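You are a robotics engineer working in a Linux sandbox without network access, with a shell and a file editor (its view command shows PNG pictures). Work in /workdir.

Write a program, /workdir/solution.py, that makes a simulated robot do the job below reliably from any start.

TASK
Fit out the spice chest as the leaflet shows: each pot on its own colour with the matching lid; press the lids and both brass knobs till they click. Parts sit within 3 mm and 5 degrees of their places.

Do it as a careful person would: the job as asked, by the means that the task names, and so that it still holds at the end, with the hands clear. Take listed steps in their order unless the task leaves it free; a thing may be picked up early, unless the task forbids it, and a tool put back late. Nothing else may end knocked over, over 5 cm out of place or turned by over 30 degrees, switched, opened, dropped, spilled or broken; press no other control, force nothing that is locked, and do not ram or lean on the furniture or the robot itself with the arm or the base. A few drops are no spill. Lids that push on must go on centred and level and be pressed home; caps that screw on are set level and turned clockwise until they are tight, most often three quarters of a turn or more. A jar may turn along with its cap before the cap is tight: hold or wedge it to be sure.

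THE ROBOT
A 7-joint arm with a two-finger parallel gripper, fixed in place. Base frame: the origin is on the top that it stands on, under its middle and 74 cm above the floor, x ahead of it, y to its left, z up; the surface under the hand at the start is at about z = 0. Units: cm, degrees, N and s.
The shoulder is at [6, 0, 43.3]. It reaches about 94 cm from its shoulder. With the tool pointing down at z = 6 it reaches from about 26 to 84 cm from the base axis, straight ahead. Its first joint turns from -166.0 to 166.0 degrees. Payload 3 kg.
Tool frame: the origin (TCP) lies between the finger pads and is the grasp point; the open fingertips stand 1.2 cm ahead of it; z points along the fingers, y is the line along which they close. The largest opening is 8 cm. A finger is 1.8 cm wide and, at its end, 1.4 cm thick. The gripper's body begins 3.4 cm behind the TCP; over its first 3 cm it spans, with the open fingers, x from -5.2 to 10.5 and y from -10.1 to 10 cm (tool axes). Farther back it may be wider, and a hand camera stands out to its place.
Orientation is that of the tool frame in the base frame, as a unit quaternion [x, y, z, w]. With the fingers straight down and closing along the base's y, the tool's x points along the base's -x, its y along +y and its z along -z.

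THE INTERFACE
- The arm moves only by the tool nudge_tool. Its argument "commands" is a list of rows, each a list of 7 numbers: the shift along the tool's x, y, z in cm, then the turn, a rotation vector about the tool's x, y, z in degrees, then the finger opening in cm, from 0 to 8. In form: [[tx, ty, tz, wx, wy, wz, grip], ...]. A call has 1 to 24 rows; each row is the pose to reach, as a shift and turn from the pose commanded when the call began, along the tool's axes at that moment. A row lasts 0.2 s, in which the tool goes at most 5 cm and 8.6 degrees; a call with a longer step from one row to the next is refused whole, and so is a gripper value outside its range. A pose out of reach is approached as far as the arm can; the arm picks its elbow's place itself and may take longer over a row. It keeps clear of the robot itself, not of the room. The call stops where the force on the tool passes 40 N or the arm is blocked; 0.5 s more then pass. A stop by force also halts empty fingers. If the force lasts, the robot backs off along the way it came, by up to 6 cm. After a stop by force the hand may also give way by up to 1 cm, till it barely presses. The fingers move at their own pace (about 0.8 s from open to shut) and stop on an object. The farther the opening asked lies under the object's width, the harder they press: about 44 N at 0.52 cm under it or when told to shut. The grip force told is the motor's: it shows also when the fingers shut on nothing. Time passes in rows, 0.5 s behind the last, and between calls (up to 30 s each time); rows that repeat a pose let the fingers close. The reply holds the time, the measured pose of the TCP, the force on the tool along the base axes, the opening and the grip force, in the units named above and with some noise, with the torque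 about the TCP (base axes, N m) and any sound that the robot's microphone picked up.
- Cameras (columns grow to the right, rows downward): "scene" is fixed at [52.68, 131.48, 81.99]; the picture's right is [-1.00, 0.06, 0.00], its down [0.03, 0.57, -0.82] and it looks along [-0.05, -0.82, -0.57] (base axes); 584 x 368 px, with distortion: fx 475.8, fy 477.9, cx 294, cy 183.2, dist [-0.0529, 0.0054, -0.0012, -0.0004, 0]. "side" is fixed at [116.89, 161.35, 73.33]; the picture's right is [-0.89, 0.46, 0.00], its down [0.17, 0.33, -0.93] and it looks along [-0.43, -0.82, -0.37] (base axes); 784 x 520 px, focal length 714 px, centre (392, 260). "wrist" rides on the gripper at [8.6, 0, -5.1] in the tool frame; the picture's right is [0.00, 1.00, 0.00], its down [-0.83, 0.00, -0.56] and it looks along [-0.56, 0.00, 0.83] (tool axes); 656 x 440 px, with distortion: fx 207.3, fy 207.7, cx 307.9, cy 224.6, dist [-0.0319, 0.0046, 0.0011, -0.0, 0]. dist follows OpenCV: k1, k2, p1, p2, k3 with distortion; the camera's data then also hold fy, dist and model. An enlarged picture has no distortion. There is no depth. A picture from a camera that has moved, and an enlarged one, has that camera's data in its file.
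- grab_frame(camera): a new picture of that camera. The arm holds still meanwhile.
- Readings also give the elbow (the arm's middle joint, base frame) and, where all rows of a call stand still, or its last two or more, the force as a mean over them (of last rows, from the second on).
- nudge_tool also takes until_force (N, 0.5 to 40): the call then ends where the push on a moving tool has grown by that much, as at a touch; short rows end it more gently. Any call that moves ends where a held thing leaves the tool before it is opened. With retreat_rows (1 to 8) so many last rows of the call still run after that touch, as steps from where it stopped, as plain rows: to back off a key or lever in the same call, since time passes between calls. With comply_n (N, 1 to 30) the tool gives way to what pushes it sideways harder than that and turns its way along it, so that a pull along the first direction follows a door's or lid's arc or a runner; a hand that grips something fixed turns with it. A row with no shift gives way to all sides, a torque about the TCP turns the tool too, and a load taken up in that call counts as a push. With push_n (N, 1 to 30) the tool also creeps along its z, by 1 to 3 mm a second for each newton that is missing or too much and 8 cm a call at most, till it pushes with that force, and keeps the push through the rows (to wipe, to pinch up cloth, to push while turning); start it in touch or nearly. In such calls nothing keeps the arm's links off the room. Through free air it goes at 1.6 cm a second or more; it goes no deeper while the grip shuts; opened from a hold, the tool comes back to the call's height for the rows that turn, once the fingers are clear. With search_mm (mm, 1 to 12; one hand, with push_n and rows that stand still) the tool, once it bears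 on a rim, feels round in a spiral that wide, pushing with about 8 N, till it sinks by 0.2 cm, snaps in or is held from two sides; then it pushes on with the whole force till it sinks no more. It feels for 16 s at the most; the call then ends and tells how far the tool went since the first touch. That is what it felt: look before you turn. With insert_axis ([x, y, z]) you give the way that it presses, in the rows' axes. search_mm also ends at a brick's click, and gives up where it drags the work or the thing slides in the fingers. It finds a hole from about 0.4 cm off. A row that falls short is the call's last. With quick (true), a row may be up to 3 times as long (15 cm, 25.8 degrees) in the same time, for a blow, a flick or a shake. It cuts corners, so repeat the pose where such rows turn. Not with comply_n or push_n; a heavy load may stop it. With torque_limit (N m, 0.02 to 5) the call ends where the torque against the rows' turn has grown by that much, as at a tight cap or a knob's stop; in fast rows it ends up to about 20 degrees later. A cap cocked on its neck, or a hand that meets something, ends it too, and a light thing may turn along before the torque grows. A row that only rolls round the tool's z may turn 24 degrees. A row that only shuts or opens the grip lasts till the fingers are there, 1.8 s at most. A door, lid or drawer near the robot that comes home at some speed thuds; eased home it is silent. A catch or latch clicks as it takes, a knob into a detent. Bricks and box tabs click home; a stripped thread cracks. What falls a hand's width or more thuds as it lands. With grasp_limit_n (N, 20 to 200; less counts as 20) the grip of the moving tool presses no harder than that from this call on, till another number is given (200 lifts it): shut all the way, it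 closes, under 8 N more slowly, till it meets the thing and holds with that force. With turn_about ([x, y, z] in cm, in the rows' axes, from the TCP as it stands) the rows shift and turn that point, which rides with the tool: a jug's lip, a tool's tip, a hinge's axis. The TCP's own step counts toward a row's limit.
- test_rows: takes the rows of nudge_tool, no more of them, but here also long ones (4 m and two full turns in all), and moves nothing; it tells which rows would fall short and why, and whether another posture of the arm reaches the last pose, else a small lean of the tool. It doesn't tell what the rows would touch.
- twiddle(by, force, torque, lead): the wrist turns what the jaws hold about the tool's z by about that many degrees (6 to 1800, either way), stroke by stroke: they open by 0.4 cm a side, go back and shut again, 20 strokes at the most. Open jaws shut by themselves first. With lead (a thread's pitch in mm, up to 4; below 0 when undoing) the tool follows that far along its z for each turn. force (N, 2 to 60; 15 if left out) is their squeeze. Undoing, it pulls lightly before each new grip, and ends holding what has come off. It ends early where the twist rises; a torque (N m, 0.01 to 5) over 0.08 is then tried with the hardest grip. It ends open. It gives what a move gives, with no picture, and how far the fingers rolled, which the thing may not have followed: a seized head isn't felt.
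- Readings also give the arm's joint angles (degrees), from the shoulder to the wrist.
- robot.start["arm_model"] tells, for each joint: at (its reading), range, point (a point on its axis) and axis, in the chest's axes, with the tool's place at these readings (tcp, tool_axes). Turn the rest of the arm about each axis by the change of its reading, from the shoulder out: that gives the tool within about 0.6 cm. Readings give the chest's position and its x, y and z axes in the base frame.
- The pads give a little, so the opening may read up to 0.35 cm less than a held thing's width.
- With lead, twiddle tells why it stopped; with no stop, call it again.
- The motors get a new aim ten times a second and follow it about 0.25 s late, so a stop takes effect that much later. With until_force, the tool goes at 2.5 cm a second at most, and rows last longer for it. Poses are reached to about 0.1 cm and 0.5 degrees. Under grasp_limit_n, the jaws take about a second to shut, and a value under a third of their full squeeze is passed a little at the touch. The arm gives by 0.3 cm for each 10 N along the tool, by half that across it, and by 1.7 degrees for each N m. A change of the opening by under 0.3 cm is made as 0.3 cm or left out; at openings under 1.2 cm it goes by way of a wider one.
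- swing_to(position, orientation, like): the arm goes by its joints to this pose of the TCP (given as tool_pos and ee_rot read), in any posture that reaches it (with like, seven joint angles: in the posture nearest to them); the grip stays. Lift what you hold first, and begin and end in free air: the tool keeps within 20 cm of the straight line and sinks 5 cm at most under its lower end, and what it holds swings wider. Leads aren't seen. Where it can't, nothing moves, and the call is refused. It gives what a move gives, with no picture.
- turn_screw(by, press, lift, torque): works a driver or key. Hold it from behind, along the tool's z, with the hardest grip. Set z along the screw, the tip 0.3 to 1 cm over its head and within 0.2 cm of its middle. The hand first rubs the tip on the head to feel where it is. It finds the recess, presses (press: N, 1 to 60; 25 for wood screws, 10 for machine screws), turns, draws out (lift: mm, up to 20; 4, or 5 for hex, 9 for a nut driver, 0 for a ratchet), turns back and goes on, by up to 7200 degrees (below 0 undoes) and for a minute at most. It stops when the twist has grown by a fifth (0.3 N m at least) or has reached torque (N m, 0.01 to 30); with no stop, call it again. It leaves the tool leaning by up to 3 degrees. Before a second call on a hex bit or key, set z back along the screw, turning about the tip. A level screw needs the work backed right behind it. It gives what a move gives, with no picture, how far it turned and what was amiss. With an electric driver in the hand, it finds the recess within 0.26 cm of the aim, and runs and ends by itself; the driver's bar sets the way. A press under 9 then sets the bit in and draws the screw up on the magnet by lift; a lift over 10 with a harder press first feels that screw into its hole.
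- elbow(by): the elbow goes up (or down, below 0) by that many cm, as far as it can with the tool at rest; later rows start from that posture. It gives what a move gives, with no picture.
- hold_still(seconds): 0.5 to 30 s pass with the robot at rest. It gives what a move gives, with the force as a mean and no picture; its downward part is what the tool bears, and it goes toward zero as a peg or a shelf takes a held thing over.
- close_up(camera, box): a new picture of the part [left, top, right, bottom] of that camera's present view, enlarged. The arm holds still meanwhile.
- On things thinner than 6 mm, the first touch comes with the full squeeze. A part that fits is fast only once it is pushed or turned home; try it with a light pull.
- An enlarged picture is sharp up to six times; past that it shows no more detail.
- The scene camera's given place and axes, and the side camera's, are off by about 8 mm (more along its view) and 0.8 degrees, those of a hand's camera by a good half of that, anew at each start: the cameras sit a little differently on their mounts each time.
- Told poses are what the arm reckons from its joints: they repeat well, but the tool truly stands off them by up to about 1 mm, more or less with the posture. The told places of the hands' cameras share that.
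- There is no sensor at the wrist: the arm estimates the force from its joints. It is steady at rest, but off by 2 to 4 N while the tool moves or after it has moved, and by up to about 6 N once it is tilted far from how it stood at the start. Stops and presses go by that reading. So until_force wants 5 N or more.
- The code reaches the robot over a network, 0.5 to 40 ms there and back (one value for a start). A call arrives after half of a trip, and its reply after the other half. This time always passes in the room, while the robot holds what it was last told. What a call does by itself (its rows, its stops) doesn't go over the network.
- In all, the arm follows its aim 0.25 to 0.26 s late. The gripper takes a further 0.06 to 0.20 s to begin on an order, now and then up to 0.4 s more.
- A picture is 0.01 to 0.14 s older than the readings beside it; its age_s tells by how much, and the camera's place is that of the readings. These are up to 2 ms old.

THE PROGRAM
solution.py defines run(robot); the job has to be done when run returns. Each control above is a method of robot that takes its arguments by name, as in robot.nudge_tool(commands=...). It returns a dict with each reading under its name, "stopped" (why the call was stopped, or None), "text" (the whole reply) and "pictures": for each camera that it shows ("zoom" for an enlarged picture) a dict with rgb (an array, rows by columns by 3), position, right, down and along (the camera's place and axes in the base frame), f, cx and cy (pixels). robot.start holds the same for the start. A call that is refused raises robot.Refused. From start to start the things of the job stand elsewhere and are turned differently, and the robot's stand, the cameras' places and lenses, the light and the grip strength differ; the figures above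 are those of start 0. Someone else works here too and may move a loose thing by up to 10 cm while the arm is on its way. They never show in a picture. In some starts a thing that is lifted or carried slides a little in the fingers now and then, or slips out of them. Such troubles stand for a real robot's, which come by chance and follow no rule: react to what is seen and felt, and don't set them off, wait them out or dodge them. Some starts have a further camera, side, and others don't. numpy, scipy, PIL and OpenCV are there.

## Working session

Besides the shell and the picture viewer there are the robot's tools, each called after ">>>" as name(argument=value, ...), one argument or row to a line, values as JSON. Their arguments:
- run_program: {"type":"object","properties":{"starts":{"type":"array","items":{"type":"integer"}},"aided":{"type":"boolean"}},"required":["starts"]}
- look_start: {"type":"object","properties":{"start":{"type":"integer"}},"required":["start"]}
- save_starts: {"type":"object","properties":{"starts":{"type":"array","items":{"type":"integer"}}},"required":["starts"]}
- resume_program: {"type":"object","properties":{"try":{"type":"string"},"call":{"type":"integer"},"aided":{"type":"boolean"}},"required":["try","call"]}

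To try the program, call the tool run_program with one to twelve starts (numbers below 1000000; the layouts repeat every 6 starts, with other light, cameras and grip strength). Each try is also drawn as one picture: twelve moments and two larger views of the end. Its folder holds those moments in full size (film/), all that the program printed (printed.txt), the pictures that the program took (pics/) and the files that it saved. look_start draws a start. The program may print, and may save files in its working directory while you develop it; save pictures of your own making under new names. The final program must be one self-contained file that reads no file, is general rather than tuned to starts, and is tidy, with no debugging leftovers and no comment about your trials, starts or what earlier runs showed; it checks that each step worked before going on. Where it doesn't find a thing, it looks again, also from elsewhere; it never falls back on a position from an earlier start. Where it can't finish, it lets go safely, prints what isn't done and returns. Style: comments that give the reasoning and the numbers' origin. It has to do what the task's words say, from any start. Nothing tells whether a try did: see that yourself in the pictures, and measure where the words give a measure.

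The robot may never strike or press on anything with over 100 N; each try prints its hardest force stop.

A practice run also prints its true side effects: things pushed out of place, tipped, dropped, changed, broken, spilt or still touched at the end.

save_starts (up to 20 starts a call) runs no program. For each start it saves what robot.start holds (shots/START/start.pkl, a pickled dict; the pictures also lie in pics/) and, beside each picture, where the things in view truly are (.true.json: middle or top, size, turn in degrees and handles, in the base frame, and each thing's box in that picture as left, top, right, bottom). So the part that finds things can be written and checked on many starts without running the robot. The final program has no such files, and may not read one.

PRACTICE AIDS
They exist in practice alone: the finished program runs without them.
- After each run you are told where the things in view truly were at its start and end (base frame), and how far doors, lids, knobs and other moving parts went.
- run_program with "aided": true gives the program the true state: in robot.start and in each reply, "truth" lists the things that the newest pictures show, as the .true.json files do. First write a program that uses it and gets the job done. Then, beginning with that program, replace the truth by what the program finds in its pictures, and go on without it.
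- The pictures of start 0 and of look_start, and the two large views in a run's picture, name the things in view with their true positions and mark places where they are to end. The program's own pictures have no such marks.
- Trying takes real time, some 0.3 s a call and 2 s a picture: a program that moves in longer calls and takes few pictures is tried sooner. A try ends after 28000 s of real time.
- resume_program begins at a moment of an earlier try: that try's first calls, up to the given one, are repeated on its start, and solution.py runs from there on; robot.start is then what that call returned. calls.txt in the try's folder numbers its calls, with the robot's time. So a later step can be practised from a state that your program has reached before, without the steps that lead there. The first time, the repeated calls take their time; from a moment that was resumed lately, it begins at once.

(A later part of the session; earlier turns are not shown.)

View /workdir/pics/a.png

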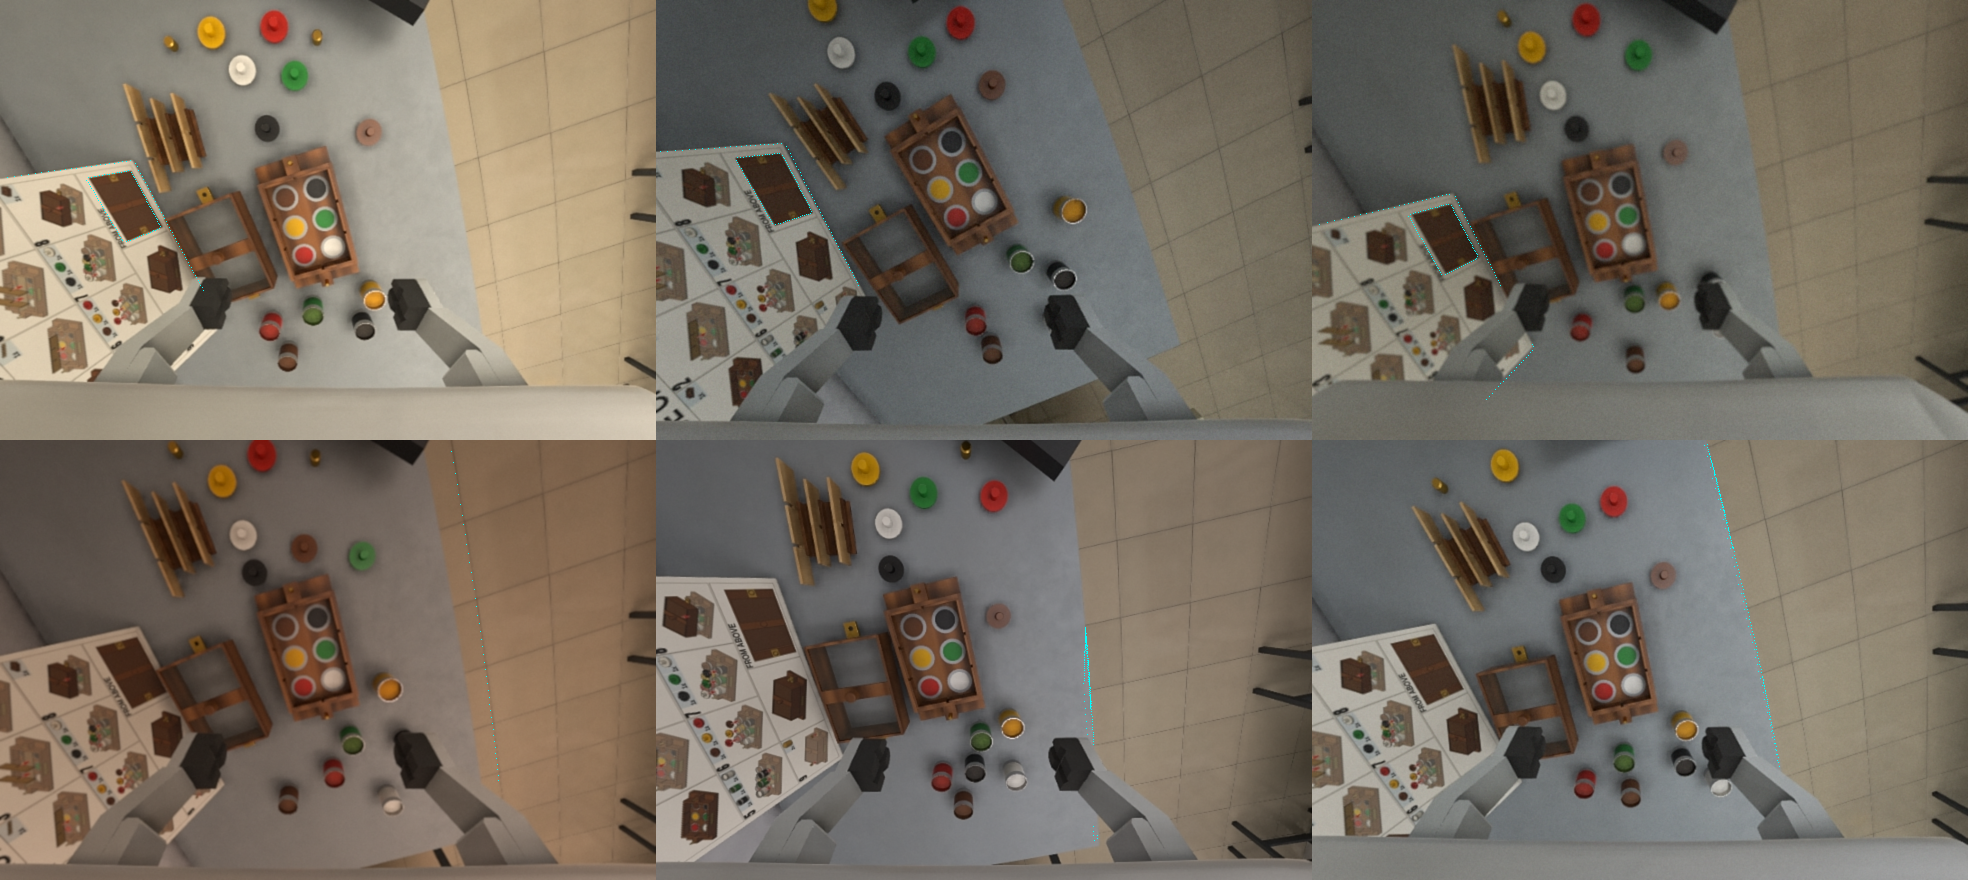

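```bash
cd /workdir && ls -la . src dev runs && cat src/a_geom.py
```

```text
.:
total 52
drwxr-xr-x  8 agent agent 4096 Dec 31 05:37 .
drwxr-xr-x 22 root  root  4096 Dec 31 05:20 ..
drwxr-xr-x  2 agent agent 4096 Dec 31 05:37 dev
-rw-r--r--  1 agent agent  308 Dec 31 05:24 mont.py
drwxr-xr-x  2 agent agent 4096 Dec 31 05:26 pics
drwxr-xr-x 11 agent agent 4096 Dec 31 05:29 runs
drwxr-xr-x 20 agent agent 4096 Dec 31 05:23 shots
-rw-r--r--  1 agent agent 6063 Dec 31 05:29 solution.py
drwxr-xr-x  2 agent agent 4096 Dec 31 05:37 src
drwxr-xr-x  3 agent agent 4096 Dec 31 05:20 start0
-rw-r--r--  1 agent agent  501 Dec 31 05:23 tr.py

dev:
total 72
drwxr-xr-x 2 agent agent 4096 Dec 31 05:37 .
drwxr-xr-x 8 agent agent 4096 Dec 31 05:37 ..
-rw-r--r-- 1 agent agent 4250 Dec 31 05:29 base0.py
-rw-r--r-- 1 agent agent 1082 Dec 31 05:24 e1.py
-rw-r--r-- 1 agent agent 1025 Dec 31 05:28 e2.py
-rw-r--r-- 1 agent agent 1813 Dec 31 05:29 e3.py
-rw-r--r-- 1 agent agent  705 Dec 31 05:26 m1.py
-rw-r--r-- 1 agent agent 1990 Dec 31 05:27 m2.py
-rw-r--r-- 1 agent agent  311 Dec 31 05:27 m3.py
-rw-r--r-- 1 agent agent  515 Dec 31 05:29 m4.py
-rw-r--r-- 1 agent agent  684 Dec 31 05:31 m5.py
-rw-r--r-- 1 agent agent 1226 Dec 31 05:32 m6.py
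-rw-r--r-- 1 agent agent  895 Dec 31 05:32 m7.py
-rw-r--r-- 1 agent agent 1947 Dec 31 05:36 m8.py
-rw-r--r-- 1 agent agent 3250 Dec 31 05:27 mlib.py
-rw-r--r-- 1 agent agent 1688 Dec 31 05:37 t1.py
-rw-r--r-- 1 agent agent  248 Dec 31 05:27 x5.npy

runs:
total 44
drwxr-xr-x 11 agent agent 4096 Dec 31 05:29 .
drwxr-xr-x  8 agent agent 4096 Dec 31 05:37 ..
drwxr-xr-x  4 agent agent 4096 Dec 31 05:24 002_start5
drwxr-xr-x  4 agent agent 4096 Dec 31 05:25 003_start5
drwxr-xr-x  4 agent agent 4096 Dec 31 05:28 004_start1
drwxr-xr-x  4 agent agent 4096 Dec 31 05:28 004_start14
drwxr-xr-x  4 agent agent 4096 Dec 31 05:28 004_start4
drwxr-xr-x  4 agent agent 4096 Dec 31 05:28 004_start5
drwxr-xr-x  4 agent agent 4096 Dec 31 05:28 004_start6
drwxr-xr-x  4 agent agent 4096 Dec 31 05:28 004_start9
drwxr-xr-x  4 agent agent 4096 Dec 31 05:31 005_start5

src:
total 32
drwxr-xr-x 2 agent agent  4096 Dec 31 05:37 .
drwxr-xr-x 8 agent agent  4096 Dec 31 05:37 ..
-rw-r--r-- 1 agent agent 11967 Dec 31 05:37 a_geom.py
-rw-r--r-- 1 agent agent  8652 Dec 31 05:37 b_vision.py
"""Fits out the spice chest in the leaflet's order: dividers, pots, lids, cover, brass knobs.

Each thing is known by its shape. The same shape is matched to the edges in the hand camera's
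pictures (on the table, in the fingers and in the chest) and keeps the hand clear of it.
Units are cm, degrees and N. A pose is a 4 x 4 matrix in the base frame.
"""
import cv2
import numpy as np
from scipy.optimize import least_squares, linear_sum_assignment
from scipy.spatial.transform import Rotation

# ---------------------------------------------------------------------------------- geometry

UP = np.array([0.0, 0.0, 1.0])
norm = np.linalg.norm


def frame(shift=(0, 0, 0), turn=(0, 0, 0)):
    """The pose with this origin and this rotation vector."""
    pose = np.eye(4)
    pose[:3, :3] = cv2.Rodrigues(np.radians(np.array(turn, float)))[0]
    pose[:3, 3] = shift
    return pose


def upright(x, y, z=0.0, yaw=0.0):
    return frame((x, y, z), (0, 0, yaw))


def raised(pose, by):
    return frame((0, 0, by)) @ pose


def inverse(pose):
    return np.linalg.inv(pose)


def apply(pose, points):
    return np.asarray(points, float) @ pose[:3, :3].T + pose[:3, 3]


def offset(first, second):
    """Shift and rotation vector that lead from the first pose to the second, in the first's axes."""
    step = inverse(first) @ second
    return np.r_[step[:3, 3], Rotation.from_matrix(step[:3, :3]).as_rotvec(degrees=True)]


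def wrap(angle, period=360.0):
    return (angle + period / 2) % period - period / 2


def heading(vector):
    return np.degrees(np.arctan2(vector[1], vector[0]))


def toward(angle):
    return np.array([np.cos(np.radians(angle)), np.sin(np.radians(angle)), 0.0])


def yaw_of(pose):
    """Heading of a pose, taken from its y axis, which stays level when the hand leans."""
    return heading(pose[:3, 1]) - 90


def tilt_of(pose):
    return np.degrees(np.arccos(np.clip(pose[2, 2], -1, 1)))


def apart(first, second):
    """Level distance between two poses."""
    return norm(first[:2, 3] - second[:2, 3])


def spaced(low, high, step):
    return np.linspace(low, high, int(np.ceil((high - low) / step)) + 1)


# ------------------------------------------------------------------------------------ shapes

class Solid:
    """A box or an upright cylinder, given by its extents along the axes of `pose`."""

    def __init__(self, x, y, z, is_round=False, pose=np.eye(4)):
        low, high = np.sort([x, y, z], axis=1).T
        self.half = (high - low) / 2
        self.pose = pose @ frame((low + high) / 2)
        self.back = inverse(self.pose)
        self.is_round = is_round

    def distance(self, points):
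        local = apply(self.back, points)
        over = np.abs(local) - self.half
        if self.is_round:
            over = np.c_[norm(local[:, :2], axis=1) - self.half[0], over[:, 2]]
        return norm(np.maximum(over, 0), axis=1) + np.minimum(over.max(axis=1), 0)

    def hides(self, points, eye, grown):
        """Which sight lines pass through the solid, grown by that much on all sides."""
        start, half = apply(self.back, eye), self.half + grown
        ray = apply(self.back, points) - start + 1e-9
        ends = np.stack([(-half - start) / ray, (half - start) / ray])
        enter, leave = ends.min(axis=0).max(axis=1), ends.max(axis=0).min(axis=1)
        if self.is_round:
            square, along = (ray[:, :2] ** 2).sum(axis=1), ray[:, :2] @ start[:2]
            root = np.sqrt(np.maximum(along ** 2 - square * (start[:2] @ start[:2] - half[0] ** 2), 0))
            enter = np.maximum(enter, (-along - root) / square)
            leave = np.minimum(leave, (-along + root) / square)
        return np.maximum(enter, 0) < np.minimum(leave, 1)

    def skin(self, step):
        """Points all over the surface."""
        grid = np.stack(np.meshgrid(*[spaced(-h, h, step) for h in self.half]), -1).reshape(-1, 3)
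        grid = grid[np.isclose(np.abs(grid), self.half).any(axis=1)]
        if self.is_round:
            grid[:, :2] /= np.maximum(norm(grid[:, :2], axis=1) / self.half[0], 1)[:, None]
        return apply(self.pose, grid)


def block(half_x, half_y, low, high):
    return Solid((-half_x, half_x), (-half_y, half_y), (low, high))


def cylinder(radius, low, high, x=0.0, y=0.0):
    return Solid((x - radius, x + radius), (y - radius, y + radius), (low, high), is_round=True)


def line(start, end, step=0.5):
    """An edge, as rows of a point and the edge's direction there."""
    start, span = np.array(start, float), np.subtract(end, start)
    count = max(3, int(norm(span) / step))
    points = start + span * ((np.arange(count) + 1) / (count + 1))[:, None]
    return np.c_[points, np.tile(span / norm(span), (count, 1))]


def chain(corners, z, step=0.5):
    return np.vstack([line((*a, z), (*b, z), step) for a, b in zip(corners, corners[1:])])


def rectangle(left, right, near, far, z, step=0.5):
    return chain([(left, near), (right, near), (right, far), (left, far), (left, near)], z, step)


def ring(radius, z, x=0.0, y=0.0, count=48):
    angle = np.arange(count) * 2 * np.pi / count
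    cos, sin = np.cos(angle), np.sin(angle)
    return np.c_[x + radius * cos, y + radius * sin, np.full(count, z), -sin, cos, np.zeros(count)]


def moved(pose, edges):
    return np.c_[apply(pose, edges[:, :3]), edges[:, 3:] @ pose[:3, :3].T]


class Shape:
    """A thing's solids and edges, about the middle of its foot.

    The edges at height `key` are its plainest outline from above. It looks the same after a
    turn by `period`; 0 stands for a round thing.
    """

    def __init__(self, solids, edges=(), key=0.0, period=0, grain=0.8):
        self.solids, self.key, self.period = solids, key, period
        self.edges = np.vstack([np.empty((0, 6)), *edges])
        self.skin = np.vstack([solid.skin(grain) for solid in solids])
        self.height = self.skin[:, 2].max()
        self.radius = norm(self.skin[:, :2], axis=1).max()

    def distance(self, pose, points):
        local = apply(inverse(pose), points)
        return np.min([solid.distance(local) for solid in self.solids], axis=0)

    def hides(self, pose, points, eye, grown):
        points, eye = apply(inverse(pose), points), apply(inverse(pose), eye)
        return np.any([solid.hides(points, eye, grown) for solid in self.solids], axis=0)

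    def outline(self, pose, eye):
        """The edges that show from `eye`, with the cylinders' sides, in the base frame."""
        edges, local = [self.edges], apply(inverse(pose), eye)
        for solid in self.solids:
            middle, (radius, _, half) = solid.pose[:3, 3], solid.half
            away = norm((local - middle)[:2])
            # From nearly overhead a cylinder's sides shrink to nothing.
            if solid.is_round and half > 0.4 and away > radius + 0.25 * abs(local[2]):
                for sign in (-1, 1):
                    angle = heading(local - middle) + sign * np.degrees(np.arccos(radius / away))
                    side = middle + radius * toward(angle)
                    edges.append(line(side - half * UP, side + half * UP, half / 4))
        edges = moved(pose, np.vstack(edges))
        return edges[~self.hides(pose, edges[:, :3], eye, -0.02)]


# The kit's sizes were measured in enlarged pictures that were rectified to the parts' faces.
SIDES = (-1, 1)
PITCH = 6.5                                   # from one compartment to the next
SPOTS = [(x * PITCH, y * PITCH / 2) for x in (-1, 0, 1) for y in SIDES]
FLOOR, WALL_TOP, PIN_TOP = 2.0, 4.2, 6.0      # heights in the base
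PIN_X = 12.5                                  # the two pins, either side of the base's middle
RACK_FLOOR = 0.5                              # the dividers wait at this height
POT_HEIGHT, PLUG = 5.0, 0.6                   # a lid's plug goes that deep into its pot
TAB = 0.4                                     # thickness of the cover's tabs, on which the knobs sit


def base_shape():
    solids = [block(13.8, 7.35, 0, FLOOR)]
    edges = [rectangle(-10.6, 10.6, -7.35, 7.35, WALL_TOP), rectangle(-9.5, 9.5, -6.25, 6.25, WALL_TOP)]
    edges += [ring(radius, FLOOR + 0.02, x, y, 32) for x, y in SPOTS for radius in (2.0, 2.6)]
    for s in SIDES:
        solids += [Solid((9.5 * s, 10.6 * s), (-7.35, 7.35), (0, WALL_TOP)),
                   Solid((-10.6, 10.6), (6.25 * s, 7.35 * s), (0, WALL_TOP)),
                   Solid((10.0 * s, 13.8 * s), (-1.3, 1.3), (0, WALL_TOP)),
                   cylinder(0.35, WALL_TOP, PIN_TOP, PIN_X * s)]
        edges += [chain([(10.6 * s, -w), (13.8 * s, -w), (13.8 * s, w), (10.6 * s, w)], z, step)
                  for w, z, step in ((1.3, WALL_TOP, 0.25), (7.35, FLOOR, 0.5))]
    return Shape(solids, edges, WALL_TOP, 180)


def divider_shape(*tops):
    """A board 0.5 thick and 3.2 high; `tops` are the stretches of its top between the notches."""
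    half = tops[-1][1]
    edges = [line((a, y, 3.2), (b, y, 3.2), 0.25) for a, b in tops for y in (-0.25, 0.25)]
    edges += [line((x, -0.2, 3.2), (x, 0.2, 3.2), 0.06) for top in tops for x in top]
    edges += [line((half * s, y, 0), (half * s, y, 3.2)) for s in SIDES for y in (-0.25, 0.25)]
    return Shape([block(half, 0.25, 0, 3.2)], edges, 3.2, 180)


def cover_shape():
    solids = [block(1.4, 7.35, 5.0, 5.4), cylinder(1.1, 5.4, 7.7)]
    edges = [rectangle(-10.6, 10.6, -7.35, 7.35, 5.4)]
    for s in SIDES:
        solids += [Solid((1.4 * s, 10.6 * s), (-7.35, 7.35), (0, 5.4)),
                   Solid((10.6 * s, 13.8 * s), (-1.3, 1.3), (0, TAB))]
        edges += [rectangle(1.4 * s, 10.1 * s, -6.85, 6.85, 5.4), ring(0.5, TAB, PIN_X * s, count=8),
                  chain([(10.6 * s, -1.3), (13.8 * s, -1.3), (13.8 * s, 1.3), (10.6 * s, 1.3)], TAB)]
    return Shape(solids, edges, 5.4, 180)


def leaflet_shape():
    """A sheet of 42 x 31 that leans back by 30 degrees, with its dark "from above" panel."""
    sheet = frame(turn=(60, 0, 0))
    edges = [rectangle(-21, 21, 0, 30.9, 0, 0.7), rectangle(6.3, 19.1, 1.45, 8.5, 0, 0.4)]
    solids = [Solid((-21, 21), (0, 30.9), (-0.5, 0), pose=sheet), Solid((-21, 21), (4, 18), (0, 5))]
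    return Shape(solids, [moved(sheet, edge) for edge in edges], 0.0, 360, grain=3)


def hand_shape(opening):
    """The hand in the tool frame: body, wrist, the box on its back, the camera, the fingers."""
    solids = [block(2.0, 10.1, -6, -3.4), block(2.4, 10.3, -11.5, -6), cylinder(4.6, -24, -11),
              block(2.6, 9.2, -14.5, -11.5), Solid((-5.25, -2.4), (-1.7, 1.7), (-8.3, -4.4)),
              Solid((-1.3, 1.3), (-1.3, 1.3), (-1.3, 1.3), pose=frame((9.2, 0, -6.7), (0, -34, 0))),
              Solid((-3, 3), (-0.6, 0.6), (-0.5, 0.5), pose=frame((5.6, 0, -8.4), (0, -21, 0)))]
    for s in SIDES:
        pad = s * opening / 2
        solids += [Solid((-0.9, 0.9), (pad, pad + 1.4 * s), (-0.6, 1.2)),
                   Solid((-1.0, 1.0), (pad + 0.8 * s, pad + 2.0 * s), (-1.5, -0.6)),
                   Solid((-1.1, 1.1), (pad + 1.2 * s, pad + 2.6 * s), (-3.4, -1.5))]
    return Shape(solids)


BASE, COVER, LEAFLET = base_shape(), cover_shape(), leaflet_shape()
LONG = divider_shape((-9.85, -3.55), (-2.95, 2.95), (3.55, 9.85))
SHORT = divider_shape((-6.6, 6.6))
POT = Shape([cylinder(2.4, 0, POT_HEIGHT)],
            [ring(2.4, POT_HEIGHT), ring(2.28, POT_HEIGHT), ring(2.4, 4.0), ring(2.4, 0.9)], POT_HEIGHT)
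LID = Shape([cylinder(2.2, 0, PLUG), cylinder(2.45, PLUG, 0.9), cylinder(0.8, 0.9, 2.1)],
            [ring(2.45, 0.9, count=72), ring(2.45, PLUG), ring(0.76, 2.08, count=20), ring(0.8, 0.9, count=20)], 0.9)
KNOB = Shape([cylinder(0.9, 0, 1.7), cylinder(0.7, 1.7, 1.9)],
             [ring(0.9, 0, count=32), ring(0.9, 1.7, count=32), ring(0.7, 1.9, count=32)], 1.7)
# The robot's stand: a round foot, the plate that overhangs the table, the arm's foot and a post.
STAND = Shape([cylinder(12.5, 0, 6.5), Solid((-19, 14.5), (-12.8, 21), (6.5, 10)),
               cylinder(7.2, 10, 43, 6), cylinder(3, 10, 120, -13, 17)], grain=10)
```

```bash
cd /workdir && cat src/b_vision.py && cat dev/base0.py && cat dev/mlib.py && cat dev/t1.py
```

```text
# ------------------------------------------------------------------------------------ vision

class View:
    """One picture of the hand camera, with the camera's pose (axes: right, down, along)."""

    def __init__(self, picture, camera, tool, hand):
        self.camera, self.tool, self.hand = camera, tool, hand
        self.rgb = picture["rgb"].astype(np.float32)
        self.size = np.array(self.rgb.shape[1::-1])
        self.focal = np.array([picture["f"], picture.get("fy", picture["f"])])
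        self.centre = np.array([picture["cx"], picture["cy"]]) - 0.5
        self.dist = np.array(picture.get("dist", np.zeros(5)), float)
        # In the logarithm an edge is as strong in the shade as in the light.
        self.tones = cv2.GaussianBlur(np.log(self.rgb + 25), (0, 0), 0.7)
        self.slopes = slopes(self.tones)
        # Most of a picture is plain, so its median slope is the camera's grain.
        self.grain = 0.006 + 1.5 * np.median(norm(self.slopes[0][::4, ::4], axis=2))

    @property
    def eye(self):
        return self.camera[:3, 3]

    def project(self, points):
        local = apply(inverse(self.camera), points)
        depth = np.maximum(local[..., 2], 0.4 * norm(local[..., :2], axis=-1) + 1e-6)
        x, y = local[..., 0] / depth, local[..., 1] / depth
        k1, k2, p1, p2, k3 = self.dist
        r = x * x + y * y
        gain = 1 + r * (k1 + r * (k2 + r * k3))
        bent = [x * gain + 2 * p1 * x * y + p2 * (r + 2 * x * x), y * gain + p1 * (r + 2 * y * y) + 2 * p2 * x * y]
        return np.stack(bent, -1) * self.focal + self.centre

    def frames(self, pixels):
        return ((pixels > 3) & (pixels < self.size - 4)).all(axis=-1)

    def shows(self, points, others=()):
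        """Which points lie in the picture, hidden neither by the hand nor by the other things."""
        shown = self.frames(self.project(points)) & ~self.hand.hides(self.tool, points, self.eye, 0.05)
        for other in others:
            shown &= ~other.shape.hides(other.pose, points, self.eye, -0.02)
        return shown

    def colours(self, points):
        return sample(self.rgb, self.project(points)[None])[0]

    def normals(self, edges):
        """Where edges lie in the picture, and the unit vectors across them."""
        pixels = self.project(edges[..., :3])
        along = self.project(edges[..., :3] + 0.01 * edges[..., 3:]) - pixels
        return pixels, along[..., ::-1] * (1, -1) / (norm(along, axis=-1, keepdims=True) + 1e-12)

    def crossings(self, pixels, normals, width):
        """The picture's edges up to `width` pixels along each normal: distances and weights (0 to 1)."""
        steps = np.arange(-np.ceil(width) - 1, np.ceil(width) + 1.1, 0.5)
        places = pixels[:, None] + normals[:, None] * steps[:, None]
        sideways = (normals[:, ::-1] * (1, -1))[:, None]
        dx, dy = (sum(sample(slope, places + k * sideways, cv2.INTER_CUBIC) for k in (-1.2, 0, 1.2)) / 3
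                  for slope in self.slopes)
        nx, ny = normals[:, :1, None], normals[:, 1:, None]
        across, along = norm(dx * nx + dy * ny, axis=2), norm(dx * ny - dy * nx, axis=2)[:, 1:-1]
        before, here, after = across[:, :-2], across[:, 1:-1], across[:, 2:]
        peak = (here > before) & (here >= after)
        vertex = 0.25 * (before - after) / np.minimum(before - 2 * here + after, -1e-9)
        return steps[1:-1] + peak * vertex, peak * here ** 2 / (here ** 2 + 4 * along ** 2 + self.grain ** 2)


def slopes(image):
    return [cv2.Sobel(image, cv2.CV_32F, dx, 1 - dx) / 8 for dx in (1, 0)]


def sample(image, pixels, method=cv2.INTER_LINEAR):
    return cv2.remap(image, pixels.astype(np.float32), None, method, borderMode=cv2.BORDER_REPLICATE)


# How far a fit may shift and turn a thing about its own axes (standard deviations).
STANDING = (3, 3, 0.001, 0.001, 0.001, 10)
NEARLY_STANDING = (1, 1, 0.1, 0.3, 0.3, 3)
FREE = (1, 1, 0.5, 5, 5, 5)


def fit(view, shape, pose, give=STANDING, reach=0.5, others=(), pivot=None):
    """Draws a shape's outline onto the picture's edges, from up to `reach` cm off.

    `give` holds for the axes of `pivot`, else for the shape's own. Returns the pose, the share
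    of the outline that met an edge, and the share of the outline that was in view.
    """
    pivot = pose @ frame((0, 0, shape.key)) if pivot is None else pivot
    local, change, stiffness = inverse(pivot) @ pose, np.zeros(6), np.diag(1 / np.square(give))
    for width in (reach, reach / 3):
        edges = shape.outline(pose, view.eye)
        shown = view.shows(edges[:, :3], others)
        if shown.sum() < 12:
            return pose, 0.0, 0.0
        edges = edges[shown]
        points = edges[:, :3]
        pixels, normals = view.normals(edges)
        rates = np.stack([((view.project(points + 0.01 * axis) - pixels) * normals).sum(axis=1) / 0.01
                          for axis in pivot[:3, :3].T], axis=1)
        scale = np.median(norm(rates, axis=1))
        rates = np.c_[rates, np.radians(np.cross(apply(inverse(pivot), points) - change[:3], rates))]
        sharp = 0.6 + 0.015 * scale                    # the blur, and 0.15 mm of error in the sizes
        wide = max(width * scale, 3 * sharp)
        distances, weights = view.crossings(pixels, normals, wide)
        step = np.zeros(6)
        # Each point is drawn to all edges near it, ever more narrowly; points with none drop out.
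        for spread in np.geomspace(wide / 2, sharp, 8).tolist() + [sharp] * 3:
            pull = weights * np.exp(-0.5 * ((distances - (rates @ step)[:, None]) / spread) ** 2)
            total = pull.sum(axis=1) + 1e-9
            weighted = rates.T * total / (total + 0.3) / (2 * spread) ** 2
            step = np.linalg.solve(weighted @ rates + stiffness,
                                   weighted @ ((pull * distances).sum(axis=1) / total) - stiffness @ change)
        change = change + step
        pose = pivot @ frame(change[:3], change[3:]) @ local
    return pose, pull.max(axis=1).mean(), shown.mean()


def guesses(view, shape, middle, span, foot, count):
    """Upright poses within `span` of `middle` where the picture has edges like the shape's.

    The picture is laid onto the level plane of the shape's key outline, where that outline has
    its true size wherever it stands. Edge directions are compared as doubled angles, so it
    doesn't matter which side is the brighter.
    """
    cell = 0.3 if shape.radius > 12 else 0.2
    rim = int(shape.radius / cell) + 2
    axis = np.arange(-int(span / cell) - rim, int(span / cell) + rim + 1) * cell
    plane = np.stack(np.broadcast_arrays(middle[0] + axis, middle[1] + axis[:, None], foot + shape.key), -1)
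    pixels = view.project(plane)
    dx, dy = slopes(sample(view.tones, pixels))
    weight = view.frames(pixels) / ((dx * dx + dy * dy).sum(axis=2) + np.float32(2 * view.grain) ** 2)
    fields = [cv2.GaussianBlur(part.sum(axis=2) * weight, (0, 0), 0.8) for part in (dx * dx - dy * dy, 2 * dx * dy)]
    key = shape.edges[np.abs(shape.edges[:, 2] - shape.key) < 0.01]
    found = []
    for yaw in np.arange(0, shape.period or 1, 2.5):
        x, y, _, tx, ty, _ = moved(upright(0, 0, 0, yaw), key).T
        match = 0
        for field, values in zip(fields, (ty * ty - tx * tx, -2 * tx * ty)):
            kernel = np.zeros((2 * rim + 1, 2 * rim + 1), np.float32)
            np.add.at(kernel, (np.rint(y / cell).astype(int) + rim, np.rint(x / cell).astype(int) + rim), values)
            match = match + cv2.matchTemplate(field, kernel, cv2.TM_CCORR) / len(key)
        rows, columns = np.nonzero((match == cv2.dilate(match, np.ones((7, 7)))) & (match > 0.12))
        found += [(match[r, c], *plane[r + rim, c + rim, :2], yaw) for r, c in zip(rows, columns)]
    # The rest of the outline then tells the thing from others that share some of its lines.
    poses = [upright(x, y, foot, yaw) for _, x, y, yaw in sorted(found, reverse=True)[:15 * count]]
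    if shape.period:
        poses.sort(key=lambda pose: -likeness(view, shape, pose))
    kept = []
    for pose in poses:
        if all(apart(pose, other) > 1.2 or abs(wrap(yaw_of(pose) - yaw_of(other), shape.period or 1)) > 8
               for other in kept):
            kept.append(pose)
        if len(kept) == count:
            break
    return kept


def likeness(view, shape, pose):
    """A quick measure of how much of the outline has an edge within a few pixels."""
    pixels, normals = view.normals(shape.outline(pose, view.eye)[::3])
    inside = view.frames(pixels)
    return (view.crossings(pixels, normals, 2)[1].max(axis=1) ** 2 * inside).sum() / max(inside.sum(), 0.6 * len(inside))
import numpy as np, time, pickle
from scipy.spatial.transform import Rotation as Rot
def down(yaw, lean=0, lean_dir=0):
    """yaw: heading of the tool's x axis in the base frame."""
    a=np.radians(yaw); x=np.array([np.cos(a),np.sin(a),0]); z=np.array([0,0,-1.])
    R=np.c_[x,np.cross(z,x),z]
    b=np.radians(lean_dir); ax=np.array([np.sin(b),-np.cos(b),0])
    return Rot.from_rotvec(ax*np.radians(lean)).as_matrix()@R
class A:
    def __init__(s,robot):
        s.r=robot; s.g=robot.start['opening']; s.g=min(8,s.g); s.upd(robot.start); s.log=[]
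    def upd(s,r):
        s.last=r; s.p=np.array(r['tool_pos']); s.R=Rot.from_quat(r['ee_rot']).as_matrix(); return r
    def go(s,p=None,R=None,g=None,step=4.,hold=0,v=True,**kw):
        p=s.p if p is None else np.array(p,float); R=s.R if R is None else R
        if g is not None: s.g=g
        while True:
            d=s.R.T@(p-s.p); w=np.degrees(Rot.from_matrix(s.R.T@R).as_rotvec())
            n=int(max(1,np.ceil(np.linalg.norm(d)/step),np.ceil(np.linalg.norm(w)/8)))
            rows=[[*(d*k/n),*(w*k/n),s.g] for k in range(1,n+1)]; rows+=[rows[-1]]*hold
            t=time.time()
            r=s.upd(s.r.nudge_tool(commands=[[float(x) for x in q] for q in rows[:24]],**kw))
            if v: print('go',p.round(2),'err',(s.p-p).round(2),np.degrees(Rot.from_matrix(s.R@R.T).as_rotvec()).round(2),'F',r['force'],'op',r['opening'],r['gripper_force'],'q',r['joint angles'],r['stopped'],'t',r['time_s'],round(time.time()-t,1),list(r['pictures']))
            if n<=24 or r['stopped']: return r
    def pic(s,cam='wrist',box=None):
        r=s.r.grab_frame(camera=cam) if box is None else s.r.close_up(camera=cam,box=[int(b) for b in box])
        P=list(r['pictures'].values())[0]
        s.log.append(dict(P,cam=cam,box=box,p=s.p,R=s.R,rep={k:v for k,v in r.items() if k!='pictures'}))
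        return r
    def save(s): pickle.dump(s.log,open('log.pkl','wb'))
    def zoom(s,cam,X,half,P=None):
        P=P or s.r.start['pictures'][cam]
        if cam=='wrist':
            p0=np.array(s.r.start['tool_pos']); R0=Rot.from_quat(s.r.start['ee_rot']).as_matrix()
            X=p0+R0@s.R.T@(np.array(X)-s.p)
        d=np.array(X)-P['position']; z=d@P['along']; u=P['cx']+P['f']*(d@P['right'])/z; v=P['cy']+P['f']*(d@P['down'])/z
        h=half*P['f']/z; H,W=P['rgb'].shape[:2]
        return s.pic(cam,[max(0,u-h*W/H),max(0,v-h),min(W,u+h*W/H),min(H,v+h)])
class Kin:
    def __init__(s,start):
        m=start['arm_model']; c=np.array(start['chest position'])
        s.q0=np.array(m['at']); s.lim=np.array(m['range']); s.pt=np.array(m['point'])+c; s.ax=np.array(m['axis']); s.ax/=np.linalg.norm(s.ax,axis=1)[:,None]
        s.tcp=np.array(m['tcp'])+c; s.R=Rot.from_matrix(np.array(m['tool_axes']).T).as_matrix()
    def fk(s,q):
        R=np.eye(3);t=np.zeros(3);P=[];Ax=[]
        for r,p,a in zip(Rot.from_rotvec(s.ax*np.radians(q-s.q0)[:,None]).as_matrix(),s.pt,s.ax):
            P.append(R@p+t);Ax.append(R@a); t=t+R@(p-r@p); R=R@r
        return R@s.tcp+t,R@s.R,np.array(P),np.array(Ax)
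    def ik(s,p,R):
        az=np.degrees(np.arctan2(p[1],p[0]-6)); yaw=np.degrees(np.arctan2(R[1,1],R[0,1]))-90
        q=np.array([az,20,0,120,0,40,(az-yaw+225)%360-225.])
        for i in range(60):
            a,Ra,P,Ax=s.fk(q); e=np.r_[p-a,20*Rot.from_matrix(R@Ra.T).as_rotvec()]
            if np.linalg.norm(e)<.02: return q
            J=np.r_[np.cross(Ax,a-P).T,20*Ax.T]*[1,1,.2,1,1,1,1]
            d=np.degrees(J.T@np.linalg.solve(J@J.T+1*np.eye(6),e))*[1,1,.2,1,1,1,1]
            q=np.clip(q+d*min(1,20/abs(d).max()),s.lim[:,0]+2,s.lim[:,1]-2)
def swing(a,p,R):
    q=Kin(a.r.start).ik(np.array(p,float),R); t=time.time()
    try: r=a.upd(a.r.swing_to(position=[float(x) for x in p],orientation=Rot.from_matrix(R).as_quat().tolist(),**({} if q is None else dict(like=q.tolist()))))
    except a.r.Refused as e: print('refused',p,q,e); return
    print('swing',np.round(p,1),'err',(a.p-p).round(2),np.degrees(Rot.from_matrix(a.R@R.T).as_rotvec()).round(2),None if q is None else q.round(),r['joint angles'],r['stopped'],r['time_s'],round(time.time()-t,1)); return r
CAM=np.array([8.627,0,-5.066])
import builtins
def print(*a):
    with open('log.txt','a') as f: builtins.print(*a,file=f)
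import pickle,numpy as np,cv2
from scipy.spatial.transform import Rotation as Rot
from scipy.optimize import least_squares
np.set_printoptions(precision=3,suppress=True,linewidth=180)
def rz(a): return Rot.from_euler('z',a,degrees=True).as_matrix()
class V:
    def __init__(s,P):
        s.P=P; s.rgb=P['rgb']; s.im=cv2.GaussianBlur(s.rgb.astype(np.float32),(0,0),0.7); s.set(np.zeros(7))
    def set(s,d):
        P=s.P; C=Rot.from_matrix(np.c_[P['right'],P['down'],P['along']]).as_matrix()
        s.pos=P['position']+C@d[:3]; s.C=C@Rot.from_rotvec(d[3:6],degrees=True).as_matrix(); s.k=1+d[6]/100
    def proj(s,X):
        P=s.P; d=(np.asarray(X)-s.pos)@s.C; x=d[...,0]/d[...,2]*s.k; y=d[...,1]/d[...,2]*s.k
        if 'dist' in P:
            k1,k2,p1,p2,k3=P['dist']; r=x*x+y*y; g=1+r*(k1+r*(k2+r*k3))
            x,y=x*g+2*p1*x*y+p2*(r+2*x*x),y*g+p1*(r+2*y*y)+2*p2*x*y
        return np.stack([P['cx']-OFF+P['f']*x,P['cy']-OFF+P.get('fy',P['f'])*y],-1)
    def ray(s,uv):
        P=s.P; d=np.array([(uv[0]+OFF-P['cx'])/P['f']/s.k,(uv[1]+OFF-P['cy'])/P['f']/s.k,1]); d=s.C@d; return d/np.linalg.norm(d)
    def edges(s,X,T,w):
        uv=s.proj(X); t=s.proj(X+.01*T)-uv; t/=np.linalg.norm(t,axis=1)[:,None]; n=np.c_[t[:,1],-t[:,0]]
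        o=np.arange(-w-1,w+1.01,.5); m=(uv[:,None]+n[:,None]*o[None,:,None])
        pr=sum(cv2.remap(s.im,(m+k*t[:,None]).astype(np.float32),None,cv2.INTER_LINEAR,borderMode=cv2.BORDER_REPLICATE) for k in(-2,-1,0,1,2))/5
        g=np.linalg.norm(pr[:,2:]-pr[:,:-2],axis=2); o=o[1:-1]
        pk=(g[:,1:-1]>=g[:,2:])&(g[:,1:-1]>g[:,:-2]); i=np.argmax(pk*g[:,1:-1]*np.exp(-.5*(o[1:-1]/w*1.5)**2),1)+1; r=np.arange(len(X))
        a,b,c=g[r,i-1],g[r,i],g[r,i+1]; off=o[i]+.25*(a-c)/np.minimum(a-2*b+c,-1e-6)
        H,W=s.rgb.shape[:2]; ok=pk[r,i-1]&(b>3)&(uv[:,0]>3)&(uv[:,1]>3)&(uv[:,0]<W-4)&(uv[:,1]<H-4)
        return uv+n*off[:,None],n,ok
OFF=.5
def circ(c,r,n=48):
    a=np.arange(n)*2*np.pi/n; return np.array(c)+r*np.c_[np.cos(a),np.sin(a),0*a],np.c_[-np.sin(a),np.cos(a),0*a]
def tri(*obs):
    A=np.zeros((3,3));b=np.zeros(3)
    for v,uv in obs:
        d=v.ray(uv); M=np.eye(3)-np.outer(d,d); A+=M; b+=M@v.pos
    X=np.linalg.solve(A,b); return X,max(np.linalg.norm(v.proj(X)-uv) for v,uv in obs)
def ortho(v,o,ex,ey,xr,yr,res=50,grid=1):
    xs=np.arange(xr[0]*res,xr[1]*res+1)/res; ys=np.arange(yr[1]*res,yr[0]*res-1,-1)/res
    X=np.array(o)+xs[None,:,None]*ex+ys[:,None,None]*ey
    im=cv2.remap(v.rgb,v.proj(X).astype(np.float32),None,cv2.INTER_CUBIC)
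    im=np.clip(im*1.4,0,255).astype(np.uint8)
    for x in np.arange(np.ceil(xr[0]),xr[1],grid):
        cv2.putText(im,'%g'%x,(int((x-xr[0])*res)-6,12),0,.4,(0,255,255))
        for y in np.arange(np.ceil(yr[0]),yr[1],grid):
            cv2.drawMarker(im,(int(round((x-xr[0])*res)),int(round((yr[1]-y)*res))),(0,255,255),0,5)
    for y in np.arange(np.ceil(yr[0]),yr[1],grid): cv2.putText(im,'%g'%y,(2,int((yr[1]-y)*res)+4),0,.4,(0,255,255))
    return im
def save(name,ims,n=1):
    w=max(i.shape[1] for i in ims);h=max(i.shape[0] for i in ims)
    M=np.zeros((h*((len(ims)+n-1)//n),w*n,3),np.uint8)
    for k,i in enumerate(ims): M[k//n*h:k//n*h+i.shape[0],k%n*w:k%n*w+i.shape[1]]=i
    cv2.imwrite(f'/workdir/pics/{name}.png',M[...,::-1])
import pickle,time,json,sys
exec(open('src/a_geom.py').read()+open('src/b_vision.py').read())
from mlib import save
np.set_printoptions(precision=2,suppress=True,linewidth=200)
H=hand_shape(8)
def mk(P):
    c=np.eye(4); c[:3,:3]=np.c_[P['right'],P['down'],P['along']]; c[:3,3]=P['position']; t=np.eye(4); t[:3,:3]=P['R']; t[:3,3]=P['p']; return View(P,c,t,H)
def draw(v,items,k=1):
    im=cv2.resize(v.rgb.astype(np.uint8),None,fx=k,fy=k,interpolation=cv2.INTER_CUBIC)
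    for sh,p,txt in items:
        e=sh.outline(p,v.eye); e=e[v.shows(e[:,:3])]
        for u in (v.project(e[:,:3])+.5)*k-.5: im[int(round(u[1])),int(round(u[0]))]=(0,255,255)
        cv2.putText(im,txt,tuple(int(a) for a in v.project(p[:3,3])*k),0,.4,(255,0,255))
    return im
if __name__=='__main__':
  ims=[]
  for s in [6,1,14,9,4,5]:
    L=pickle.load(open(f'runs/004_start{s}/log.pkl','rb')); T=json.load(open(f'shots/{s%6}/pics/000_scene.true.json'))['things']
    for nm,sh,i,foot,cnt in [('base',BASE,0,0,4),('cover',COVER,0,0,4),('leaf',LEAFLET,0,0,12),('long',LONG,3,.5,8),('short',SHORT,3,.5,16),('spice',POT,1,0,14),('lid',LID,2,0,14),('knob',KNOB,2,0,14)]:
        v=mk(L[i]); t=time.time(); G=guesses(v,sh,v.eye,36,foot,cnt); t1=time.time()-t
        F=sorted([fit(v,sh,g,reach=1.5 if nm=='leaf' else .5) for g in G],key=lambda f:-f[1]*min(1,f[2]/.5))
        def tag(p):
            d=[(np.hypot(*(p[:2,3]-x['centre'][:2])),x['name']) for x in T if nm in x['name']]
            return '*' if d and min(d)[0]<1.2 else ''
        print(s,nm,'%.1f %.1f'%(t1,time.time()-t),' '.join('%s%.2f'%(tag(p),a) for p,a,b in F[:10]))
        if nm=='leaf': ims.append(draw(v,[(sh,F[0][0],'')]))
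  save('a',ims,3)
```

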